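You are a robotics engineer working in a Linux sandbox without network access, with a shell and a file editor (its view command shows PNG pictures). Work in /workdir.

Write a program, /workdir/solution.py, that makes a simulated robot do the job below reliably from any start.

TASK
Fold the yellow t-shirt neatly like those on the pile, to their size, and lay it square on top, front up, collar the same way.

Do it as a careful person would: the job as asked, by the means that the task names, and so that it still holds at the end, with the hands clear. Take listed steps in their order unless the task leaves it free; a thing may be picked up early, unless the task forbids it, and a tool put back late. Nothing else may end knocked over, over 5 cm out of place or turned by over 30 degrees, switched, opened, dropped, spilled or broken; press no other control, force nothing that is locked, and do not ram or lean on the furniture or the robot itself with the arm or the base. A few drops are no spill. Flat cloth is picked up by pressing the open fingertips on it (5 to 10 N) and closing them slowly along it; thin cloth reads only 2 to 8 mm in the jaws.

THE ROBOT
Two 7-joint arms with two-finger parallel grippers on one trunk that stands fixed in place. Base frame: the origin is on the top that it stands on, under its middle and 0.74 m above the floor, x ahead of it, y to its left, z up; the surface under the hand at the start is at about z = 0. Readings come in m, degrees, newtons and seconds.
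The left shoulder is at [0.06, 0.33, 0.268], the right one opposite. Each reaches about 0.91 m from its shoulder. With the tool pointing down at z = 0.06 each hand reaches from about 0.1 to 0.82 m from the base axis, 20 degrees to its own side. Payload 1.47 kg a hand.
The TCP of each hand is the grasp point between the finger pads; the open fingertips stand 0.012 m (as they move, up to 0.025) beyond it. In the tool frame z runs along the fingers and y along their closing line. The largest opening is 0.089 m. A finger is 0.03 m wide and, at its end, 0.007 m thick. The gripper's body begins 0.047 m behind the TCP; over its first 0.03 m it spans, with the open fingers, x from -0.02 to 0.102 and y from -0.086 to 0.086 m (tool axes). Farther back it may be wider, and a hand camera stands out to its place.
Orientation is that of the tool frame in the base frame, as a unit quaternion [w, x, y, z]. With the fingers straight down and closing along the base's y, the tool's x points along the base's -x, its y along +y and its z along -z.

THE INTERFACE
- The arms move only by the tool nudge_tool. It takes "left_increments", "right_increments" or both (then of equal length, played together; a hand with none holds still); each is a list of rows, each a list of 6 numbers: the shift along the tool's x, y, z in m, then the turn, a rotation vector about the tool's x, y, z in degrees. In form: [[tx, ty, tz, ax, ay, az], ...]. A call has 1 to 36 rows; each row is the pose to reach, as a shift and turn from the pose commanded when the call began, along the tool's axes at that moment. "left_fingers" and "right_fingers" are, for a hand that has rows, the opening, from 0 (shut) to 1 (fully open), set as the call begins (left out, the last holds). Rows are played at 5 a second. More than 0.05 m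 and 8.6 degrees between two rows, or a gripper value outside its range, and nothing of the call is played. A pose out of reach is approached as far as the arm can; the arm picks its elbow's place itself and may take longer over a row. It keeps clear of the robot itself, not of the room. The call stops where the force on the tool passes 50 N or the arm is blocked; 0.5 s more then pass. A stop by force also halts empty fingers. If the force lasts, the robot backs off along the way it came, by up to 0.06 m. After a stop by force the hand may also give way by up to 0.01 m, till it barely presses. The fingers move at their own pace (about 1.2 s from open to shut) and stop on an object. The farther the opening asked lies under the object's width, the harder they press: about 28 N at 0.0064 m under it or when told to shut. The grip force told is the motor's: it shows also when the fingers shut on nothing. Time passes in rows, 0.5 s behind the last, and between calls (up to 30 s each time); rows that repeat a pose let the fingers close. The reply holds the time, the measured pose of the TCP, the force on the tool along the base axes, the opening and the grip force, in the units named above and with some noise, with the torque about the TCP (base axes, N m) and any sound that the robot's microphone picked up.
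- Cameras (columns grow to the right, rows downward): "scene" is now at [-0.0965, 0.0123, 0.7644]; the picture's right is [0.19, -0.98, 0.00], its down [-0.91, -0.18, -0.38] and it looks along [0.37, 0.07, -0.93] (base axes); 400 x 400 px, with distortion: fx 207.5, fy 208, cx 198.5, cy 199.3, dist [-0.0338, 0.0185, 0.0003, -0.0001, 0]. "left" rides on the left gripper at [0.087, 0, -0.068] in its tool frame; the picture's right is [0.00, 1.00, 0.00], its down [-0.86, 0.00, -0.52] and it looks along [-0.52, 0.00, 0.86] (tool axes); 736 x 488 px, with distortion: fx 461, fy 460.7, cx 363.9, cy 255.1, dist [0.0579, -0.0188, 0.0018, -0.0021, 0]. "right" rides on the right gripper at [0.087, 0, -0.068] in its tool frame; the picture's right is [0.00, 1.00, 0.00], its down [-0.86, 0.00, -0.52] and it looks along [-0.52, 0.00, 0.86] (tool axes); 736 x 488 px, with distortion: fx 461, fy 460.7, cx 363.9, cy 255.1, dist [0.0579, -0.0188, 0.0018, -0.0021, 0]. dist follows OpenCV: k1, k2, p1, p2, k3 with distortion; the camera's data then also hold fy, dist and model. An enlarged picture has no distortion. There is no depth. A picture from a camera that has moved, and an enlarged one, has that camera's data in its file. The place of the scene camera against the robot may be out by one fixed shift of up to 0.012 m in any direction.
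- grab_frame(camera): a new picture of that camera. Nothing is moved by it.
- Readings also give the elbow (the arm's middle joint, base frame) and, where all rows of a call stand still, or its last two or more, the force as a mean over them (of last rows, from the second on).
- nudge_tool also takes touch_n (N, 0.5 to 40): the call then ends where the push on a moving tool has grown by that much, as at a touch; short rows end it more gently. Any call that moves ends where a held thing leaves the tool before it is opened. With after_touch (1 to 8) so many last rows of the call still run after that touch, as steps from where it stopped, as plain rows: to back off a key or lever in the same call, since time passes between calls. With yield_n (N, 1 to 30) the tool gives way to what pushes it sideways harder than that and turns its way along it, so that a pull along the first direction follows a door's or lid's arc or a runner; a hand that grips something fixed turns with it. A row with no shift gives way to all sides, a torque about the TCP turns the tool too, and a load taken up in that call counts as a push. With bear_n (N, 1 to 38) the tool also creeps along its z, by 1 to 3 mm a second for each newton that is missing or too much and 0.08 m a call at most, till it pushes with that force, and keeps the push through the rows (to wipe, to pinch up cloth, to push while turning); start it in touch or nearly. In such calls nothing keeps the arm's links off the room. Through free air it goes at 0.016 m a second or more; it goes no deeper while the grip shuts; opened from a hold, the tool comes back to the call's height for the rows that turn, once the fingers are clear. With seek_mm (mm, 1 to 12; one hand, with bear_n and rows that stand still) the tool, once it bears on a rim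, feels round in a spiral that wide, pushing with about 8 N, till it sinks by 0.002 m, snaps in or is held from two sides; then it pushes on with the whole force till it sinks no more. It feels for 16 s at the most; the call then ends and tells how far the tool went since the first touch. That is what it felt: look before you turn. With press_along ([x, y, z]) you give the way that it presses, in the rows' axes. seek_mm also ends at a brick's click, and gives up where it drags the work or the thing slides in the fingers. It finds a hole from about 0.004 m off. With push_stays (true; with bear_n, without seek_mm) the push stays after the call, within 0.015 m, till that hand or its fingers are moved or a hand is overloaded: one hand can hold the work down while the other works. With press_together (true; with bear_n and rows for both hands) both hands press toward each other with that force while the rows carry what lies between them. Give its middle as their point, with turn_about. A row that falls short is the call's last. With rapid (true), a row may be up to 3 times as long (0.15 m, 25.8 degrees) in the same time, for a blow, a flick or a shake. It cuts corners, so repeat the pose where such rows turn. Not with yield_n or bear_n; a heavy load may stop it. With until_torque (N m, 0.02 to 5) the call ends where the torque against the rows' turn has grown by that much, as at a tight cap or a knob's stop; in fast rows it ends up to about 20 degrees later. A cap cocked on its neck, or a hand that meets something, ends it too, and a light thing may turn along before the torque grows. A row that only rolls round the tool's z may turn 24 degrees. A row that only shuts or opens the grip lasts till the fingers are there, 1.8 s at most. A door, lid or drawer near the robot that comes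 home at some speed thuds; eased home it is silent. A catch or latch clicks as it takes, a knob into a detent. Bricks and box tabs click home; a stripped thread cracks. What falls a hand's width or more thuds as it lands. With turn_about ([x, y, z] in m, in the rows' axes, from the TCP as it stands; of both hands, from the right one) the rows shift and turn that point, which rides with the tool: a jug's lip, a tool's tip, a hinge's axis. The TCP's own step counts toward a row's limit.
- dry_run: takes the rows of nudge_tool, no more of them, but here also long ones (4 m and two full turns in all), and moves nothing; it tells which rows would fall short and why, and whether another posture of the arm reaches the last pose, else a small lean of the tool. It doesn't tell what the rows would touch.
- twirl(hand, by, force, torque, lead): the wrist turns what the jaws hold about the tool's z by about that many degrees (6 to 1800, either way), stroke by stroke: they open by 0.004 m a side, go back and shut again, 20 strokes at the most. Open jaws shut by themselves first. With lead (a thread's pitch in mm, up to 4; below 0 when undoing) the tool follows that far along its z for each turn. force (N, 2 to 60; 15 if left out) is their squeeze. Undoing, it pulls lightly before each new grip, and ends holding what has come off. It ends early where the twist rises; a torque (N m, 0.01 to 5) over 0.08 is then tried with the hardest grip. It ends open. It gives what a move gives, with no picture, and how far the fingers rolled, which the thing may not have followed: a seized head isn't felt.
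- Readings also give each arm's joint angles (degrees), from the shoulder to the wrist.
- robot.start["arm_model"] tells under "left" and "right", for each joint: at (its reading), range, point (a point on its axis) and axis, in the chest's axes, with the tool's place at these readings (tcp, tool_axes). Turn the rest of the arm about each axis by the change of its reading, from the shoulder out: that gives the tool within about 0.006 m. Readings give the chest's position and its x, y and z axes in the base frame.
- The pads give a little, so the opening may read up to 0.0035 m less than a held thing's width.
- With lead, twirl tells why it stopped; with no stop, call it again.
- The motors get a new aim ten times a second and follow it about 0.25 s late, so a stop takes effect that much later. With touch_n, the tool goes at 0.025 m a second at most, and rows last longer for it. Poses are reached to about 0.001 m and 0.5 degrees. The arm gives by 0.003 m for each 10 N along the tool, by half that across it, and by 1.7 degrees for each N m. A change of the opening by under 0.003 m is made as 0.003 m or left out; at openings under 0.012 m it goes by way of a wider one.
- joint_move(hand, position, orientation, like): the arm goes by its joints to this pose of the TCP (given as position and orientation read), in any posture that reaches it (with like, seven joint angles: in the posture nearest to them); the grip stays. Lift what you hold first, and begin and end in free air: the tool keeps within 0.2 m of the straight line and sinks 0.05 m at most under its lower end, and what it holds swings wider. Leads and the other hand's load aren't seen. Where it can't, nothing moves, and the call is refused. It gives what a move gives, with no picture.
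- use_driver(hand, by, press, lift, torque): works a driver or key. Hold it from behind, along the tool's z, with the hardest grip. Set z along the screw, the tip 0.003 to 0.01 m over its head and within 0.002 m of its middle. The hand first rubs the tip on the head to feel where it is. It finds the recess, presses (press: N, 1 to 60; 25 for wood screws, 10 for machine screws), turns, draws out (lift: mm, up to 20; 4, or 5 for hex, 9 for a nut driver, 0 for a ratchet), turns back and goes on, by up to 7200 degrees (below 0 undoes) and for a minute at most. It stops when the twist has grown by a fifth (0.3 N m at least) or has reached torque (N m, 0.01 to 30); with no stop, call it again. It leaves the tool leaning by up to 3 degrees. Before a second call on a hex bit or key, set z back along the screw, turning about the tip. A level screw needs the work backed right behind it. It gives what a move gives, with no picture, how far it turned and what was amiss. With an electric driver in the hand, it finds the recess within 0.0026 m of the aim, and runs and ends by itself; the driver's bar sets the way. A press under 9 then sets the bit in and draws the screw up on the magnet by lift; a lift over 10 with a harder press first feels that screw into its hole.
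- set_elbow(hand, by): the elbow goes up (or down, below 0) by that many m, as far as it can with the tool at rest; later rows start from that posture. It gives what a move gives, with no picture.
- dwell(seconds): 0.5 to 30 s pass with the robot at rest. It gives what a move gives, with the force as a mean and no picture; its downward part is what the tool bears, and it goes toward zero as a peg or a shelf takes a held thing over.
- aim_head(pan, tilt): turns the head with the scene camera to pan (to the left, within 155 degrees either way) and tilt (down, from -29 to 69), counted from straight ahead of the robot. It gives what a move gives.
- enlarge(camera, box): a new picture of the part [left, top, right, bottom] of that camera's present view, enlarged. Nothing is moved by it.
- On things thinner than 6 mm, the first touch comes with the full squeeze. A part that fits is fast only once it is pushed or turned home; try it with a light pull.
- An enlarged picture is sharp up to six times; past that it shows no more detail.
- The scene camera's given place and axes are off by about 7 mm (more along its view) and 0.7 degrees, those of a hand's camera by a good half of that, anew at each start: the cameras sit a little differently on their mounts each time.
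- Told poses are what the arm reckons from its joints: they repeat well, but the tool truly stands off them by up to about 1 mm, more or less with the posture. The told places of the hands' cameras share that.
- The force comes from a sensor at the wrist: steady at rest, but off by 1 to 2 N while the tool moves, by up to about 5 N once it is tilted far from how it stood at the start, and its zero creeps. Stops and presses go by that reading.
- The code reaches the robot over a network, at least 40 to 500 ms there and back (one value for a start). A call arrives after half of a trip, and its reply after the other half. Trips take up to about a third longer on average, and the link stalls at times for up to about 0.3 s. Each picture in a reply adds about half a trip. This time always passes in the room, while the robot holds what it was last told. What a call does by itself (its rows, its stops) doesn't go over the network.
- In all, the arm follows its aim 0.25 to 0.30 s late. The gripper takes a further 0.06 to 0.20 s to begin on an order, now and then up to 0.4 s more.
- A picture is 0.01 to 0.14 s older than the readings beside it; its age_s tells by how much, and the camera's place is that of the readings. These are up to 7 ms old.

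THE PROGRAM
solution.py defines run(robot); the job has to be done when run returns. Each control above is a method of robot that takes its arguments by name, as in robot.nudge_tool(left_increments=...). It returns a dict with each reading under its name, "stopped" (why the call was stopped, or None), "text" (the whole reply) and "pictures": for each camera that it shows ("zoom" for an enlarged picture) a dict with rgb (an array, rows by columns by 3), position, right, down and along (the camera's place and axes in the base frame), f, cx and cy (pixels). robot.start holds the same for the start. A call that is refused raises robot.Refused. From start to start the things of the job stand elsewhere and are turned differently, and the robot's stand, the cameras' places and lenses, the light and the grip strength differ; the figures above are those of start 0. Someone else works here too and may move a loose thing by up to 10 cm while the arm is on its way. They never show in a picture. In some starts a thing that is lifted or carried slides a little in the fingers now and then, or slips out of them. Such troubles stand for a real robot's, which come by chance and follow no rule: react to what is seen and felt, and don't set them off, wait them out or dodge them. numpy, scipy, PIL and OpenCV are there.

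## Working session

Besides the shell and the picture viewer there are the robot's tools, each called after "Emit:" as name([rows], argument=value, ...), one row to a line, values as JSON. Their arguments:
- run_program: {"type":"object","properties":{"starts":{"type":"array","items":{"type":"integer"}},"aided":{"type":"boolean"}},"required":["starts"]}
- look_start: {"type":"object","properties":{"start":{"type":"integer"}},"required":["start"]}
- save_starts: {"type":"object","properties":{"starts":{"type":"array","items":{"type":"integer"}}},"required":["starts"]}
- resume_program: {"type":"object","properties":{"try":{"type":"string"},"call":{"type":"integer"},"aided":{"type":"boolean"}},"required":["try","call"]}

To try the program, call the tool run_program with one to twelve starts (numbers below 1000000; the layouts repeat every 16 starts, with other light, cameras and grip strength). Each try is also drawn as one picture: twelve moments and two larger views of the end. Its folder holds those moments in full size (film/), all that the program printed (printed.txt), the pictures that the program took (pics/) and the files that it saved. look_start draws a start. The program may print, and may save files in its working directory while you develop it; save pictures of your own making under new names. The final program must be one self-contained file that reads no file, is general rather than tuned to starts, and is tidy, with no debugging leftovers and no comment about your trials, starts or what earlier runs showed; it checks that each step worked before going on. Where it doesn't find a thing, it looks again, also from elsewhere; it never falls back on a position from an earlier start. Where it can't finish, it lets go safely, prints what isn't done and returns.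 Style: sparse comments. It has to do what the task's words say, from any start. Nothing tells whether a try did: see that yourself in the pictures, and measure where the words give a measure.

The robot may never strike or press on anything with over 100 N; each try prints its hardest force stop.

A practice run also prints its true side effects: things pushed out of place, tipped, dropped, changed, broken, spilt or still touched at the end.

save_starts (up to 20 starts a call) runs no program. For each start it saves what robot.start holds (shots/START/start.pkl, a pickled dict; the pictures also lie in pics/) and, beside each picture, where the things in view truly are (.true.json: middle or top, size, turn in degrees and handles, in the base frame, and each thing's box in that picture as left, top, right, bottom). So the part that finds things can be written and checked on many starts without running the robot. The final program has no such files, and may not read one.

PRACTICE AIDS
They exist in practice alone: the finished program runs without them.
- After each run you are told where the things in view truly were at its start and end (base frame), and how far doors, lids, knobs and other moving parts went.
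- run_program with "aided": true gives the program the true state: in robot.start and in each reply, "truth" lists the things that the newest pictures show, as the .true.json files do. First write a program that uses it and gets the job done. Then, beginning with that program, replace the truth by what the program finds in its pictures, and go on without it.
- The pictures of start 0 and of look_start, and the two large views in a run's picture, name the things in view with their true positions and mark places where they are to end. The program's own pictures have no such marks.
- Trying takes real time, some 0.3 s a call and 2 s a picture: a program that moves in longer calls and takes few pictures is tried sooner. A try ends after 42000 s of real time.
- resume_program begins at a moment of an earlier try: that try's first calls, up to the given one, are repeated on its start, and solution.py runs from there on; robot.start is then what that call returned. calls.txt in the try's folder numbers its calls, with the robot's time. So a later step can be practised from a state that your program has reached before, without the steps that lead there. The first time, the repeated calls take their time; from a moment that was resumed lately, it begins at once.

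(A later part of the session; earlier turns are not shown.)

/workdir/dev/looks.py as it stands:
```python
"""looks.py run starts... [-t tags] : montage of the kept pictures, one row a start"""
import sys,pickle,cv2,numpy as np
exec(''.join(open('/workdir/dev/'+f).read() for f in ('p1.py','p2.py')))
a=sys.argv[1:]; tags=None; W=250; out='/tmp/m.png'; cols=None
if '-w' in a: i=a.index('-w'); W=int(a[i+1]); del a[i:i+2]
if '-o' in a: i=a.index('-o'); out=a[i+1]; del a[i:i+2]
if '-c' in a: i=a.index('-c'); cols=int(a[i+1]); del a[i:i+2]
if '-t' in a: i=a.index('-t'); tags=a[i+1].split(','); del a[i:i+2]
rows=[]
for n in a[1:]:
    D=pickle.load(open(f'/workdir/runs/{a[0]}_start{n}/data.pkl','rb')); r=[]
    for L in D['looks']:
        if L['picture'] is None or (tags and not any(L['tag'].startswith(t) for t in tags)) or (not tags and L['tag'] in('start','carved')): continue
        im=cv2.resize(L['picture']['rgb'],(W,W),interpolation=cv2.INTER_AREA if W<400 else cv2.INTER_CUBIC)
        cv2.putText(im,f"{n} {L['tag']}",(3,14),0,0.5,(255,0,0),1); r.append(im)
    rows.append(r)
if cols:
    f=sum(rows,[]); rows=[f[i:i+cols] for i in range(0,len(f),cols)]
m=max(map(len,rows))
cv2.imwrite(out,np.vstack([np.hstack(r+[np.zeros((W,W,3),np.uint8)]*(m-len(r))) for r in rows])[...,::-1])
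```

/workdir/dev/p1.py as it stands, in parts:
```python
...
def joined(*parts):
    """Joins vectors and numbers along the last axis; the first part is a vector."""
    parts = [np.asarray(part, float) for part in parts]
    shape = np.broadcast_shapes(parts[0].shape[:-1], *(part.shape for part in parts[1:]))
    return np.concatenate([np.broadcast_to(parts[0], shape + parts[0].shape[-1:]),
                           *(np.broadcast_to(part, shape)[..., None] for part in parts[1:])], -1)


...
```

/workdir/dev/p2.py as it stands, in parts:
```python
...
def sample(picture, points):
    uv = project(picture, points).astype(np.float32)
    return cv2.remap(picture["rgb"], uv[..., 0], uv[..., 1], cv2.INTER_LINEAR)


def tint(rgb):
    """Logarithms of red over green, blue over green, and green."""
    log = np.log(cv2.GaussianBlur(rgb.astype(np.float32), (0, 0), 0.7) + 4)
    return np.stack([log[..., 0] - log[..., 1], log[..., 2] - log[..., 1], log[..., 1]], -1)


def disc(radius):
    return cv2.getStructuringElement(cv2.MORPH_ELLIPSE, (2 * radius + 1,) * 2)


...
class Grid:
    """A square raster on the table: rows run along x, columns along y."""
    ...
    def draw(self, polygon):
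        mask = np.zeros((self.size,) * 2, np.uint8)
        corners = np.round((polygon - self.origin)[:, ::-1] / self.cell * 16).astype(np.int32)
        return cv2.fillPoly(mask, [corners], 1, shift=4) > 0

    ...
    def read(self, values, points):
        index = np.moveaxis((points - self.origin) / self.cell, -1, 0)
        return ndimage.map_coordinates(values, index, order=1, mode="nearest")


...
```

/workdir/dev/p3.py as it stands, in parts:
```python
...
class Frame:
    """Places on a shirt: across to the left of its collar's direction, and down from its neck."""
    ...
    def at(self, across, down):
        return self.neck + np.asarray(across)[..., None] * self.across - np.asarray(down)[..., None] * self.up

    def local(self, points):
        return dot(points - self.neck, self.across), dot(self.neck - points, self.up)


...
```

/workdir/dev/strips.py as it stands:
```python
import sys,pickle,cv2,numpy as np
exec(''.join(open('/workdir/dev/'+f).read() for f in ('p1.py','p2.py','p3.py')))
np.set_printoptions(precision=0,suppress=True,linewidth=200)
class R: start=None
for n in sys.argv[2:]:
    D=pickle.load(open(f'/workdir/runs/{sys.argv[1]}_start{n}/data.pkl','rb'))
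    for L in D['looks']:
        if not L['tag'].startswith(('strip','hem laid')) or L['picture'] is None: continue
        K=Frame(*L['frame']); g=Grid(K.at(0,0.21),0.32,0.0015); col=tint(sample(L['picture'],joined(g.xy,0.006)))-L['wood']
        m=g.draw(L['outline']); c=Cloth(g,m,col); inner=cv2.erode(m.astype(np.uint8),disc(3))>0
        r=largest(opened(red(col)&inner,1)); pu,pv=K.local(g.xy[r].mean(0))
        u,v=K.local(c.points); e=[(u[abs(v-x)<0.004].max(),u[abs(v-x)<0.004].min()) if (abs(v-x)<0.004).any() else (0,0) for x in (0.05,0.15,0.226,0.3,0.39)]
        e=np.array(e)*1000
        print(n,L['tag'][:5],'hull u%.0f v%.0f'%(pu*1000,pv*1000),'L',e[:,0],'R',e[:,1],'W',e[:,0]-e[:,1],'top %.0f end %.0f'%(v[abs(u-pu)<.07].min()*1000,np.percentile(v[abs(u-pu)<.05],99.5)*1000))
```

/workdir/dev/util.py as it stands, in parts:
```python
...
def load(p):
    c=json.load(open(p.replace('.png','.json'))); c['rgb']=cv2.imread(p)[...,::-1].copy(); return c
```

View /tmp/m.png

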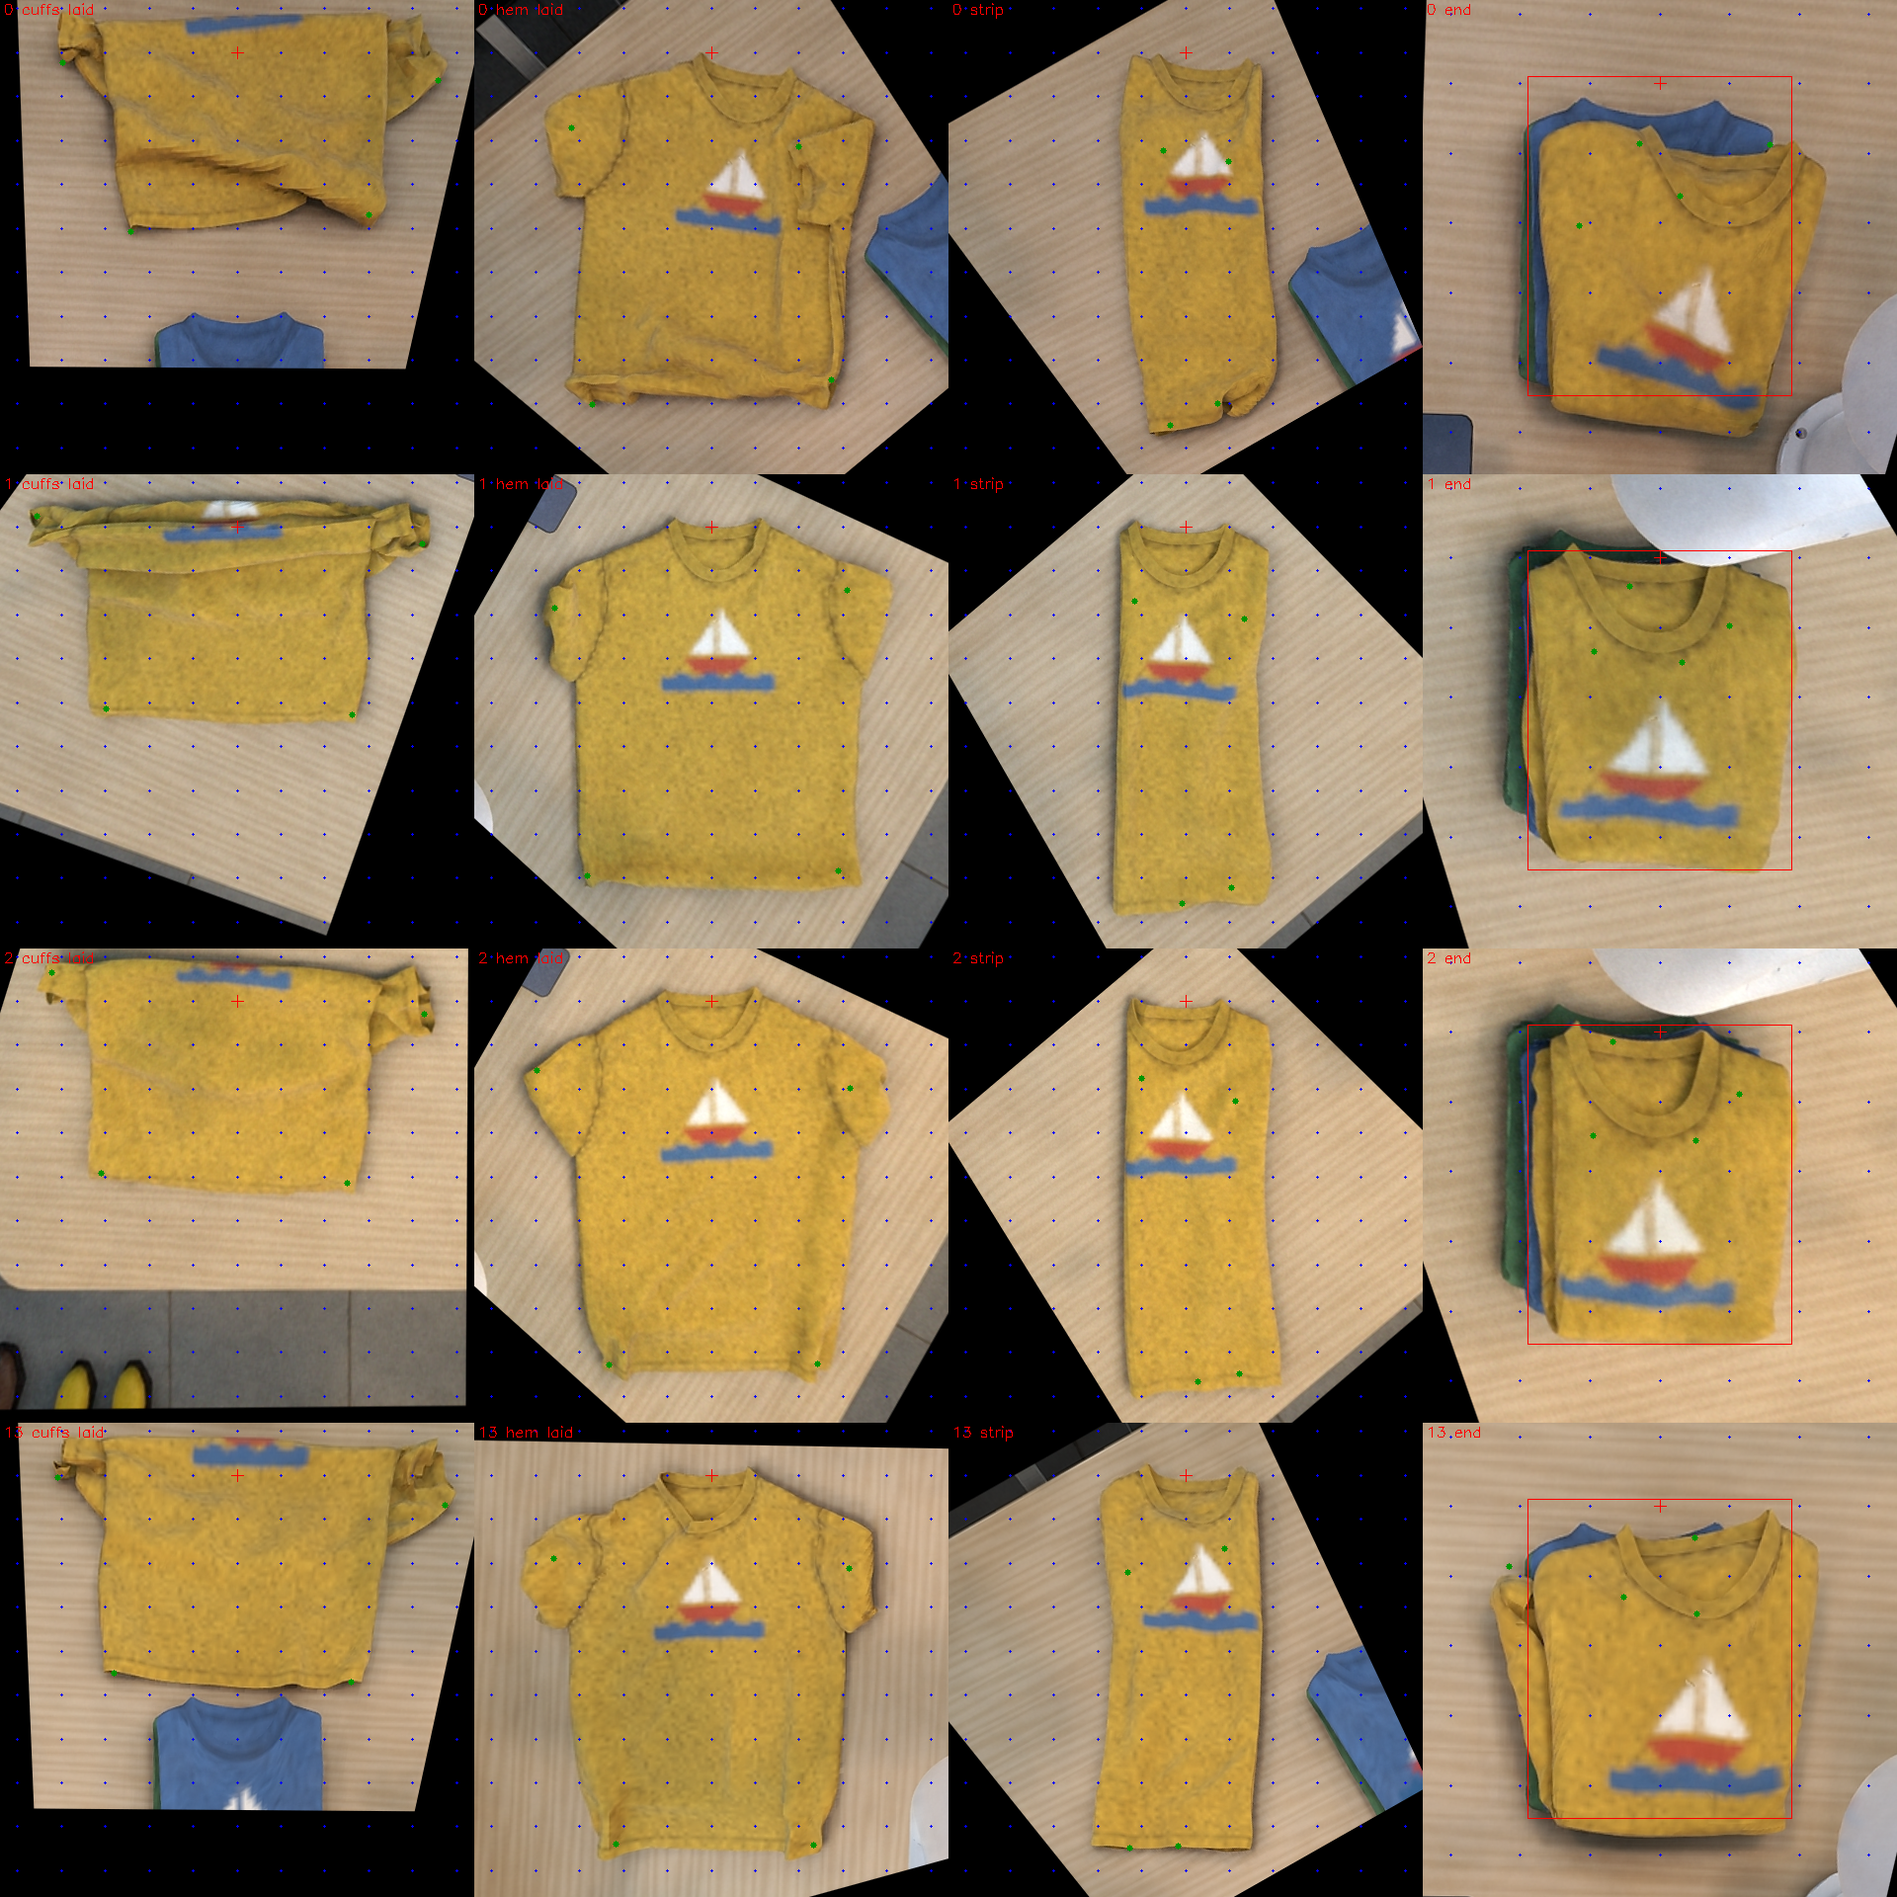

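```bash
cd /workdir; sed -i 's/r=largest(opened(red(col)&inner,1))/r=largest(opened((col[...,0]>0.3)\&(col[...,1]>-0.35)\&inner,1))/' dev/strips.py; python3 dev/strips.py 013 0 1 2 3 4 5 6 7 13 14 15; python3 - <<'E'
import pickle,numpy as np
np.set_printoptions(precision=3,suppress=True,linewidth=200)
exec(''.join(open('/workdir/dev/'+f).read() for f in ('p1.py','p2.py','p3.py')))
for n in (0,1,2,3,4,5,6,7,13,14,15):
    D=pickle.load(open(f'/workdir/runs/013_start{n}/data.pkl','rb'))
    Ls=D['looks']
    t0=Ls[0]['truth']; t1=Ls[-1]['truth']
    if n==0: print(t0)
    P=Frame(*Ls[-1]['pile'][:2])
    s='%2d size %.3f %.3f'%(n,*Ls[-1]['pile'][2:])
    for t in (t0,t1):
        for k in t:
            if k in('blue',): s+=' | %s c %s'%(k,np.array(P.local(np.array(t[k]['centre'][:2]))))
    Y=t1['yellow']; u,v=P.local(np.array(Y['corners'])[:,:2]); s+=' Y u %s v %s z %.3f'%(u,v,Y['top_z'])
    print(s)
E
```

```text
0 hem l hull u-24 v174 L [172. 174. 148. 154. 158.] R [-139. -173. -157. -152. -141.] W [311. 348. 305. 306. 299.] top 1 end 390
0 strip hull u-15 v152 L [71. 73. 69. 63. 47.] R [ -87.  -88.  -93. -103.  -93.] W [158. 161. 162. 166. 140.] top 3 end 428
1 hem l hull u-6 v157 L [165. 183. 154. 152. 146.] R [-190. -187. -169. -165. -170.] W [355. 370. 323. 316. 316.] top -9 end 410
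{'yellow': {'name': 'yellow t-shirt', 'centre': [0.257, 0.192, 0.031], 'corners': [[0.173, 0.156, 0.074], [0.344, 0.1, 0.002], [0.341, 0.255, 0.001], [0.148, 0.252, 0.019]], 'top_z': 0.101, 'own_corners': [[0.227, 0.175, 0.008], [0.254, 0.173, 0.001], [0.329, 0.116, 0.001], [0.214, 0.286, 0.002]], 'lies_open': 0.21, 'neck': [0.297, 0.216, 0.002]}, 'blue': {'name': 'folded blue t-shirt', 'centre': [0.219, -0.158, 0.031], 'size': [0.189, 0.229, 0.021], 'yaw': -90.0, 'tilt': 0, 'foot_top_z': [0.021, 0.042]}, 'green': {'name': 'folded green t-shirt', 'centre': [0.229, -0.155, 0.01], 'size': [0.189, 0.229, 0.021], 'yaw': -92.0, 'tilt': 0, 'foot_top_z': [-0.002, 0.022]}}
 0 size 0.177 0.219 | blue c [0.002 0.106] | blue c [0.002 0.106] Y u [-0.071 -0.097  0.086  0.077] v [0.245 0.043 0.046 0.226] z 0.082
 1 size 0.177 0.218 | blue c [0.001 0.109] | blue c [0.001 0.109] Y u [-0.072 -0.091  0.094  0.084] v [0.212 0.022 0.009 0.203] z 0.079
 2 size 0.177 0.218 | blue c [0.002 0.109] | blue c [0.002 0.109] Y u [-0.074 -0.088  0.08   0.08 ] v [0.213 0.026 0.005 0.21 ] z 0.079
 3 size 0.177 0.219 | blue c [0.017 0.086] | blue c [-0.     0.111] Y u [ 0.077 -0.084 -0.101  0.077] v [0.229 0.222 0.052 0.016] z 0.084
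 4 size 0.176 0.219 | blue c [0.003 0.111] | blue c [0.003 0.111] Y u [ 0.084 -0.073 -0.096  0.055] v [ 0.218  0.223  0.025 -0.009] z 0.084
 5 size 0.178 0.219 | blue c [0.001 0.112] | blue c [0.001 0.112] Y u [ 0.08  -0.085 -0.105  0.114] v [0.228 0.213 0.032 0.036] z 0.080
 6 size 0.179 0.217 | blue c [0.015 0.09 ] | blue c [0.004 0.107] Y u [-0.073 -0.045  0.113  0.069] v [0.222 0.024 0.046 0.242] z 0.082
 7 size 0.177 0.218 | blue c [0.002 0.109] | blue c [0.002 0.109] Y u [ 0.072 -0.079 -0.061  0.096] v [0.222 0.208 0.005 0.055] z 0.087
13 size 0.177 0.218 | blue c [-0.001  0.105] | blue c [-0.001  0.105] Y u [ 0.073 -0.09  -0.11   0.116] v [0.231 0.231 0.034 0.043] z 0.076
14 size 0.178 0.218 | blue c [0.005 0.106] | blue c [-0.     0.109] Y u [ 0.087 -0.072 -0.092  0.09 ] v [0.216 0.217 0.04  0.007] z 0.086
15 size 0.176 0.217 | blue c [0.    0.106] | blue c [0.    0.106] Y u [ 0.073 -0.086 -0.071  0.093] v [0.233 0.214 0.011 0.049] z 0.087/workdir/dev/strips.py:11: RuntimeWarning: Mean of empty slice.
  r=largest(opened((col[...,0]>0.3)&(col[...,1]>-0.35)&inner,1)); pu,pv=K.local(g.xy[r].mean(0))
numpy/_core/_methods.py:136: RuntimeWarning: invalid value encountered in divide
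  ret = um.true_divide(
Traceback (most recent call last):
  File "/workdir/dev/strips.py", line 14, in <module>
    print(n,L['tag'][:5],'hull u%.0f v%.0f'%(pu*1000,pv*1000),'L',e[:,0],'R',e[:,1],'W',e[:,0]-e[:,1],'top %.0f end %.0f'%(v[abs(u-pu)<.07].min()*1000,np.percentile(v[abs(u-pu)<.05],99.5)*1000))
                                                                                                                           ~~~~~~~~~~~~~~~~~~~~^^
ValueError: zero-size array to reduction operation minimum which has no identity
```

```bash
cd /workdir; python3 dev/rect.py 013 "3,4,5,6:cuffs laid,hem laid,strip,end" -o /tmp/m1.png -w 400; python3 dev/rect.py 013 "7,8,14,15:cuffs laid,hem laid,strip,end" -o /tmp/m2.png -w 400
```

```text
(no output)
```

View /tmp/m1.png

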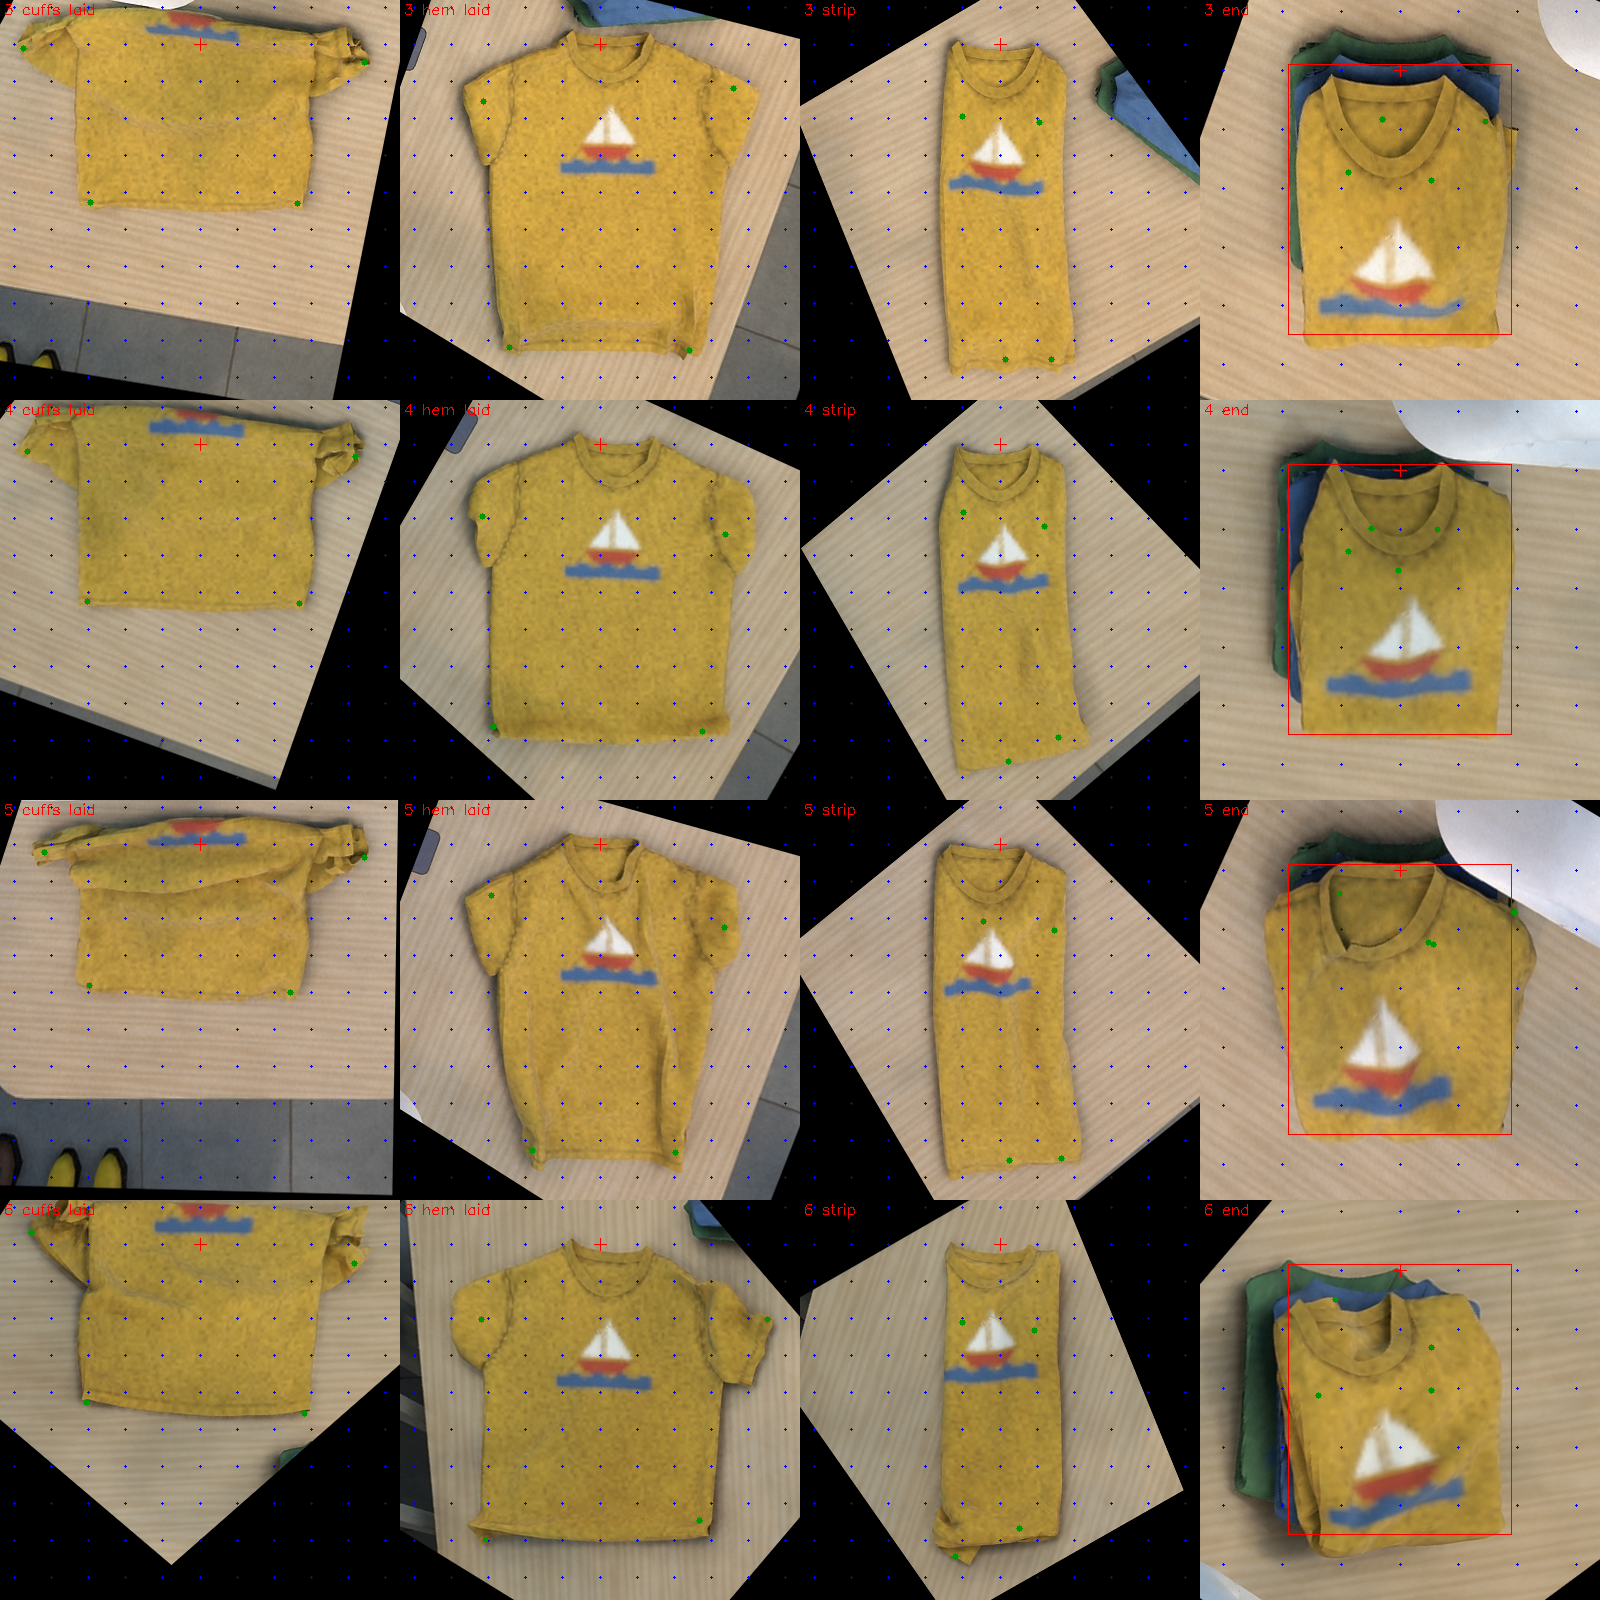

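View /tmp/m2.png

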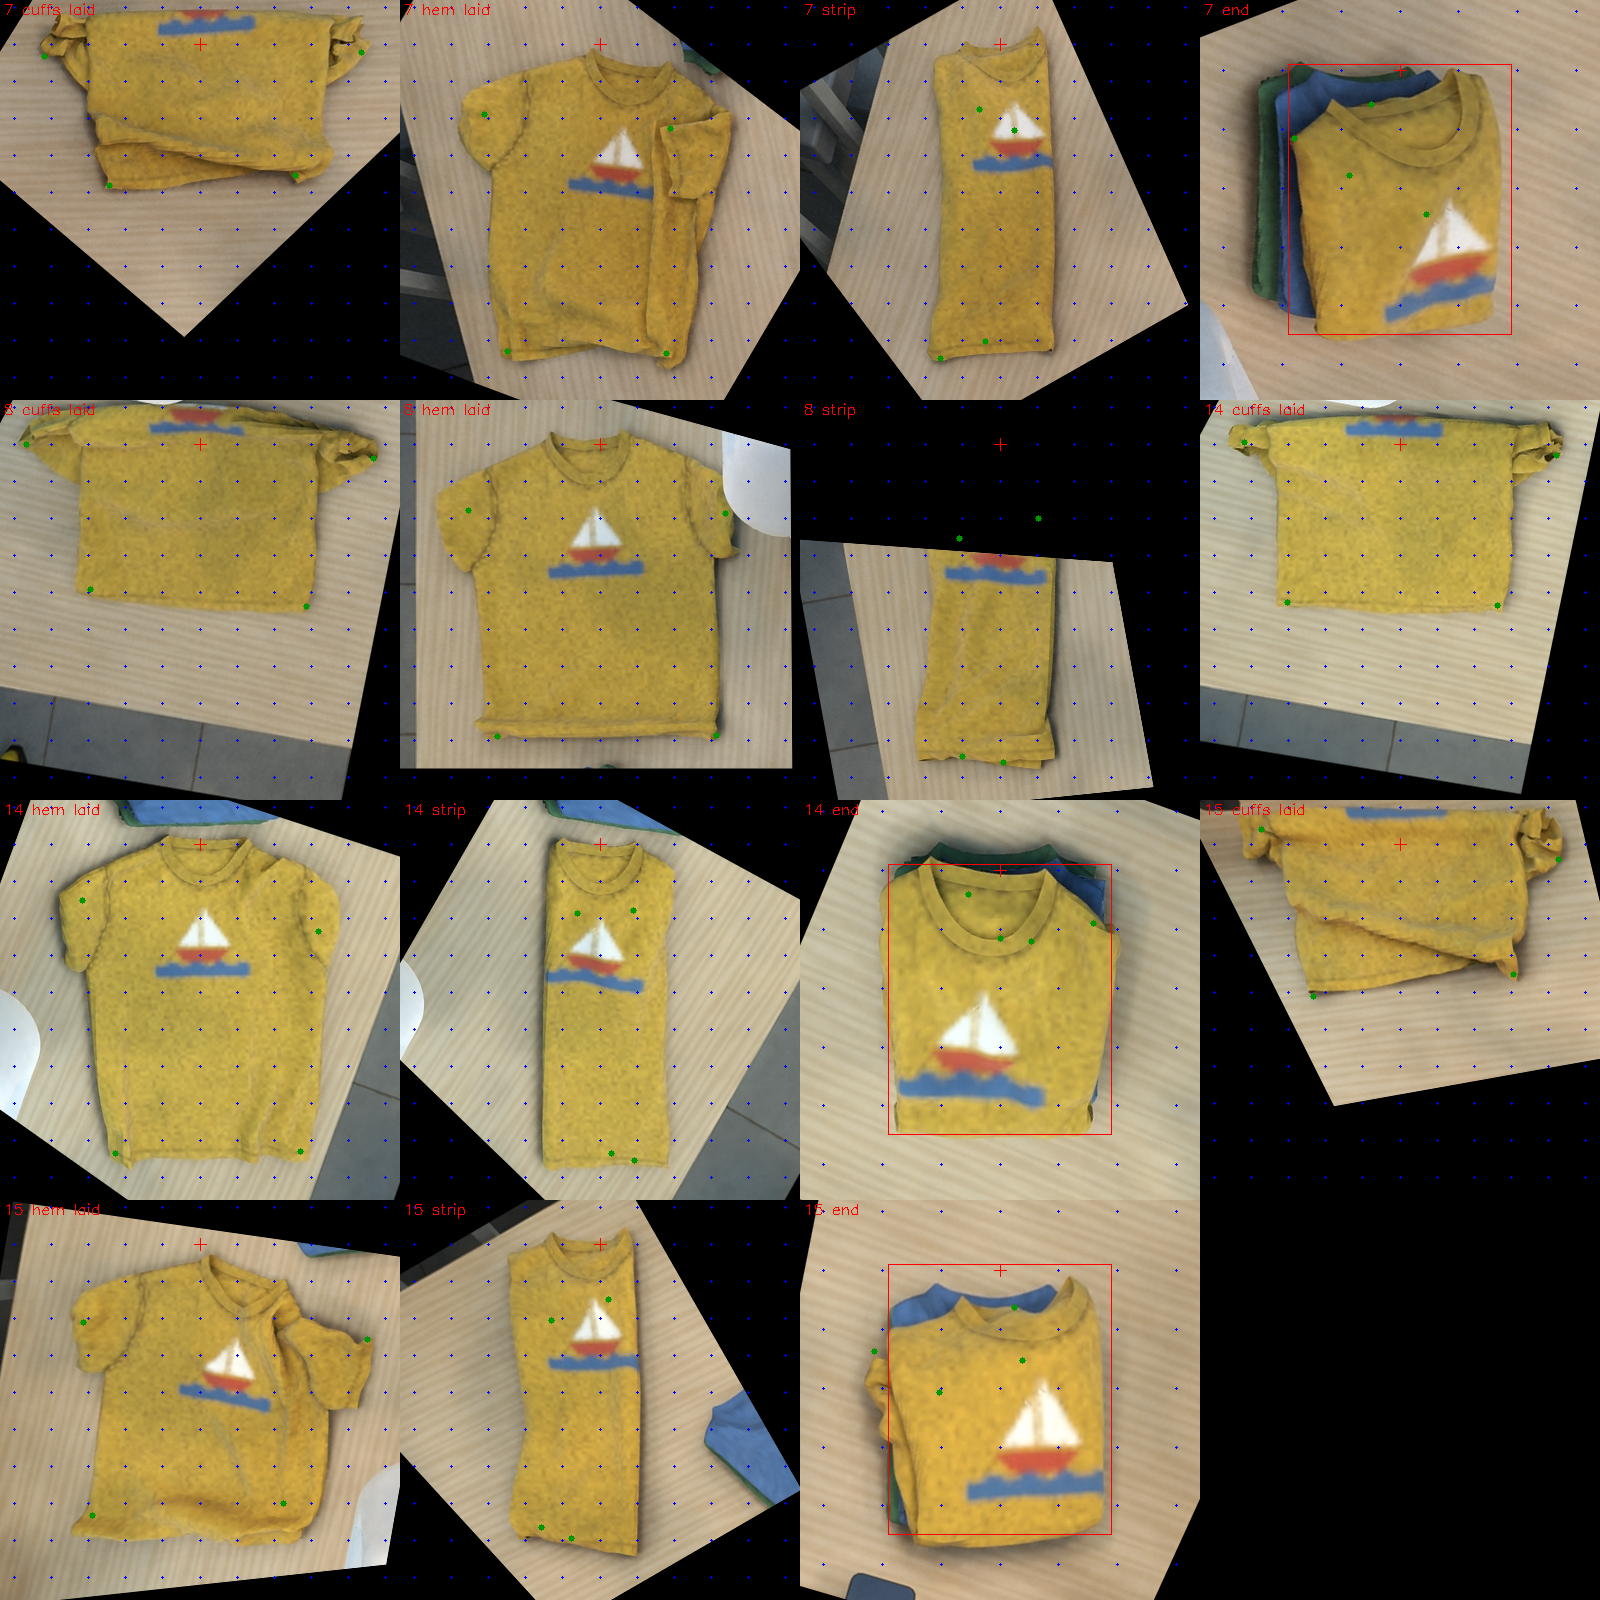

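```bash
cd /workdir; python3 dev/looks.py 013 0 7 15 13 6 1 2 3 4 5 8 14 -t "hang cuffs" -w 400 -c 4; for n in 0 7 15 13 6 1 2; do echo $n; grep -A3 "touch_n" runs/013_start$n/log.txt | head -3 | cut -c1-170; done
```

```text
0
#37 {'touch_n': 2.5} rows=4 t=67.0 real=1589 stopped in row 3 (left hand): the force on the tool changed by as much as was asked; the commanded pose now lies on the row's
   l 0.420 0.037 0.360 h-90 l(-0,0) F[-0.3, -1.9, -0.1] w0.0047 g4 q[22, -1, 16, 92, 0, 88, -51] sw0.00 ex0.09
   r 0.420 -0.359 0.361 h-90 l(0,-9) F[0.0, 1.6, 0.0] w0.0037 g28 q[29, -23, -20, 112, -16, 91, 99] sw0.05 ex0.01
7
#31 {'touch_n': 2.5} rows=4 t=53.2 real=1045 stopped in row 3 (left hand): the force on the tool changed by as much as was asked; the commanded pose now lies on the row's
   l 0.264 0.071 0.359 h-50 l(0,-0) F[1.2, -1.7, -0.3] w0.0040 g28 q[69, -28, -12, 117, -5, 90, 8] sw0.04 ex0.04
   r 0.518 -0.232 0.359 h-50 l(-0,-0) F[-1.5, 1.4, -0.3] w0.0040 g28 q[4, 0, 8, 92, 0, 88, 62] sw0.00 ex0.11
15
#36 {'touch_n': 2.5} rows=4 t=70.5 real=1508 stopped in row 3 (right hand): the force on the tool changed by as much as was asked; the commanded pose now lies on the row'
   l 0.437 0.593 0.359 h80 l(-0,-0) F[-0.4, -2.3, -0.2] w0.0033 g6 q[35, -6, -66, 93, -5, 88, 49] sw0.03 ex0.08
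   r 0.369 0.204 0.360 h80 l(3,6) F[0.5, 2.2, -0.3] w0.0039 g28 q[60, 26, 0, 57, 0, 89, -19] sw0.00 ex0.15
13
#43 {'touch_n': 2.5} rows=4 t=82.9 real=1856 stopped in row 4 (right hand): the force on the tool changed by as much as was asked; the commanded pose now lies on the row'
   l 0.419 0.048 0.359 h-90 l(0,0) F[0.4, -2.5, -0.1] w0.0043 g6 q[73, -3, -33, 95, -2, 88, -50] sw0.01 ex0.10
   r 0.420 -0.369 0.360 h-90 l(-0,-12) F[-0.2, 3.0, -0.3] w0.0040 g28 q[41, -25, -29, 112, -23, 93, 104] sw0.08 ex0.01
6
#32 {'touch_n': 2.5} rows=4 t=58.2 real=1339 stopped in row 3 (right hand): the force on the tool changed by as much as was asked; the commanded pose now lies on the row'
   l 0.299 0.017 0.360 h-50 l(0,-0) F[1.2, -1.2, -0.3] w0.0039 g7 q[55, -15, -2, 107, 0, 87, 3] sw0.00 ex0.05
   r 0.563 -0.298 0.359 h-50 l(-0,0) F[-0.8, 1.5, -0.1] w0.0039 g28 q[0, 6, 3, 83, 0, 90, 53] sw0.00 ex0.15
1
#33 {'touch_n': 2.5} rows=4 t=51.9 real=986 stopped in row 4 (left hand): the force on the tool changed by as much as was asked; the commanded pose now lies on the row's 
   l 0.375 0.032 0.360 h-70 l(0,0) F[0.5, -1.8, -0.2] w0.0041 g27 q[41, -7, 1, 99, 0, 87, -26] sw0.00 ex0.07
   r 0.517 -0.361 0.360 h-70 l(-0,-0) F[-0.2, 1.6, -0.5] w0.0041 g28 q[17, -3, -20, 94, -1, 88, 66] sw0.00 ex0.10
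2
#33 {'touch_n': 2.5} rows=4 t=53.4 real=872 stopped in row 4 (right hand): the force on the tool changed by as much as was asked; the commanded pose now lies on the row's
   l 0.520 -0.071 0.360 h90 l(3,-3) F[0.2, -1.9, -0.3] w0.0045 g28 q[21, 31, 34, 52, -18, 95, 139] sw0.03 ex0.23
   r 0.519 -0.488 0.359 h90 l(-0,-7) F[-0.3, 1.9, 0.3] w0.0036 g28 q[8, 0, -24, 91, -6, 86, -105] sw0.00 ex0.11
```

View /tmp/m.png

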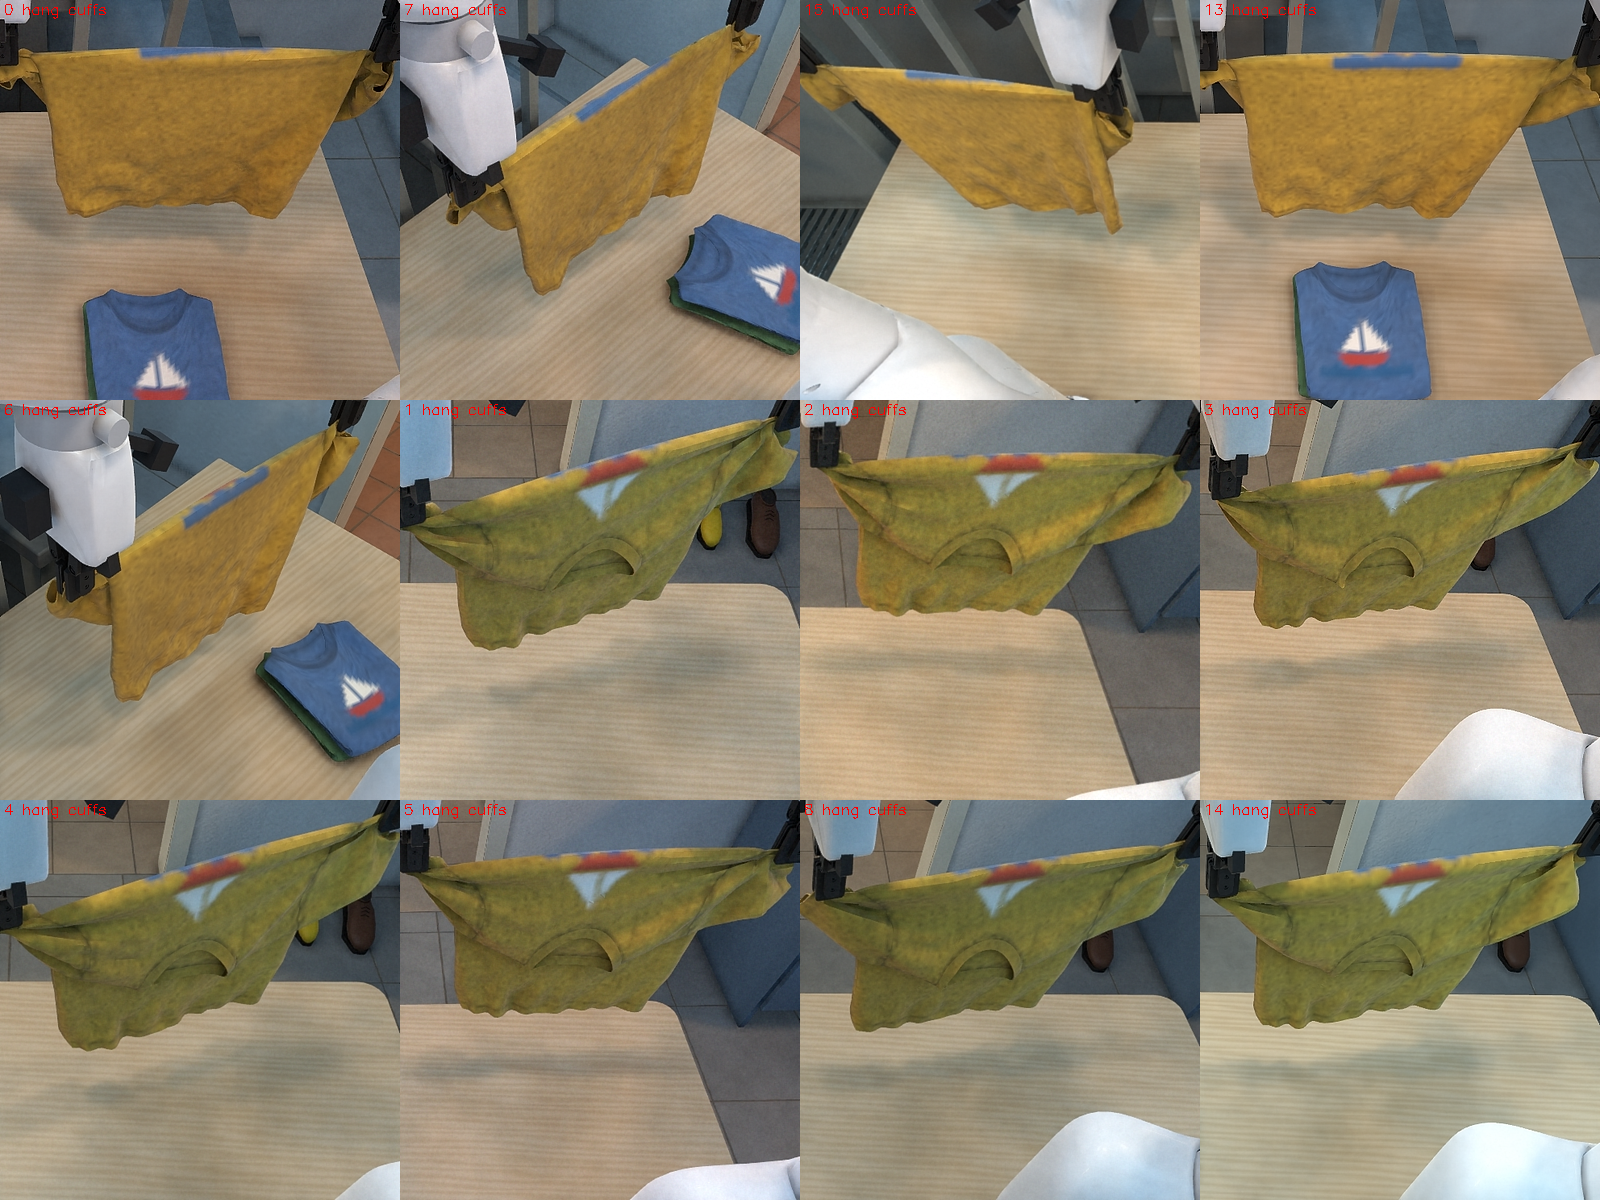

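```bash
cd /workdir; cat > /tmp/c.py <<'E'
import pickle,numpy as np,glob
np.set_printoptions(precision=2,suppress=True,linewidth=200)
exec(''.join(open('/workdir/dev/'+f).read() for f in ('p1.py','p2.py','p3.py')))
for n in (0,1,2,3,4,5,6,7,8,13,14,15):
    D=pickle.load(open(f'/workdir/runs/013_start{n}/data.pkl','rb'))
    for L in D['looks']:
        if L['tag']!='hem laid': continue
        K=Frame(*L['frame']); g=Grid(K.at(0,0.21),0.3,0.0015); col=tint(sample(L['picture'],joined(g.xy,0.006)))-L['wood']
        m=cv2.erode(g.draw(L['outline']).astype(np.uint8),disc(4))>0
        c=col[m]; y=np.median(c,0); d=c-y
        r=d[np.argsort(d[:,0])[-300:]].mean(0); b=d[np.argsort(d[:,0])[:500]].mean(0); w=d[np.argsort(d[:,2]+d[:,1])[-400:]].mean(0)
        print(n,'wood',L['wood'],'yellow',y,'p1/99',np.percentile(c[:,1],[1,90]),'red',r,'blue',b,'white',w)
E
python3 /tmp/c.py; python3 dev/looks.py 013 1 2 13 6 -t "hang hem,hang side,hang rev,hang fold" -w 400
```

```text
0 wood [ 0.14 -0.17  4.96] yellow [ 0.09 -0.63 -0.03] p1/99 [-0.71 -0.5 ] red [ 0.5   0.53 -0.52] blue [-0.47  1.09 -0.3 ] white [-0.19  0.76  0.42]
1 wood [ 0.09 -0.15  5.14] yellow [ 0.09 -0.64 -0.05] p1/99 [-0.72 -0.58] red [ 0.49  0.54 -0.52] blue [-0.5   1.1  -0.31] white [-0.19  0.78  0.43]
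2 wood [ 0.14 -0.22  5.18] yellow [ 0.09 -0.65 -0.05] p1/99 [-0.71 -0.55] red [ 0.5   0.52 -0.52] blue [-0.48  1.1  -0.29] white [-0.21  0.8   0.41]
3 wood [ 0.13 -0.2   5.12] yellow [ 0.1  -0.65 -0.03] p1/99 [-0.72 -0.53] red [ 0.5   0.52 -0.52] blue [-0.49  1.1  -0.3 ] white [-0.2   0.79  0.39]
4 wood [ 0.08 -0.17  5.1 ] yellow [ 0.09 -0.65 -0.07] p1/99 [-0.72 -0.6 ] red [ 0.5   0.54 -0.52] blue [-0.5   1.11 -0.31] white [-0.2   0.79  0.42]
5 wood [ 0.12 -0.15  5.07] yellow [ 0.09 -0.63 -0.07] p1/99 [-0.72 -0.5 ] red [ 0.5   0.53 -0.54] blue [-0.5   1.1  -0.33] white [-0.19  0.75  0.42]
6 wood [ 0.09 -0.19  4.99] yellow [ 0.09 -0.63 -0.07] p1/99 [-0.7  -0.53] red [ 0.5   0.53 -0.49] blue [-0.49  1.11 -0.32] white [-0.19  0.78  0.47]
7 wood [ 0.11 -0.17  5.01] yellow [ 0.1  -0.64 -0.09] p1/99 [-0.76 -0.53] red [ 0.53  0.51 -0.58] blue [-0.46  1.09 -0.37] white [-0.18  0.76  0.4 ]
8 wood [ 0.07 -0.16  5.03] yellow [ 0.09 -0.62 -0.02] p1/99 [-0.69 -0.52] red [ 0.48  0.55 -0.55] blue [-0.51  1.11 -0.37] white [-0.21  0.78  0.39]
13 wood [ 0.13 -0.18  5.04] yellow [ 0.08 -0.61 -0.01] p1/99 [-0.71 -0.5 ] red [ 0.5   0.51 -0.51] blue [-0.48  1.08 -0.32] white [-0.17  0.75  0.44]
14 wood [ 0.05 -0.17  5.17] yellow [ 0.08 -0.61 -0.03] p1/99 [-0.69 -0.52] red [ 0.5   0.5  -0.53] blue [-0.49  1.06 -0.32] white [-0.17  0.75  0.39]
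15 wood [ 0.11 -0.2   5.12] yellow [ 0.07 -0.6  -0.07] p1/99 [-0.72 -0.44] red [ 0.47  0.51 -0.46] blue [-0.48  1.08 -0.3 ] white [-0.17  0.74  0.46]
```

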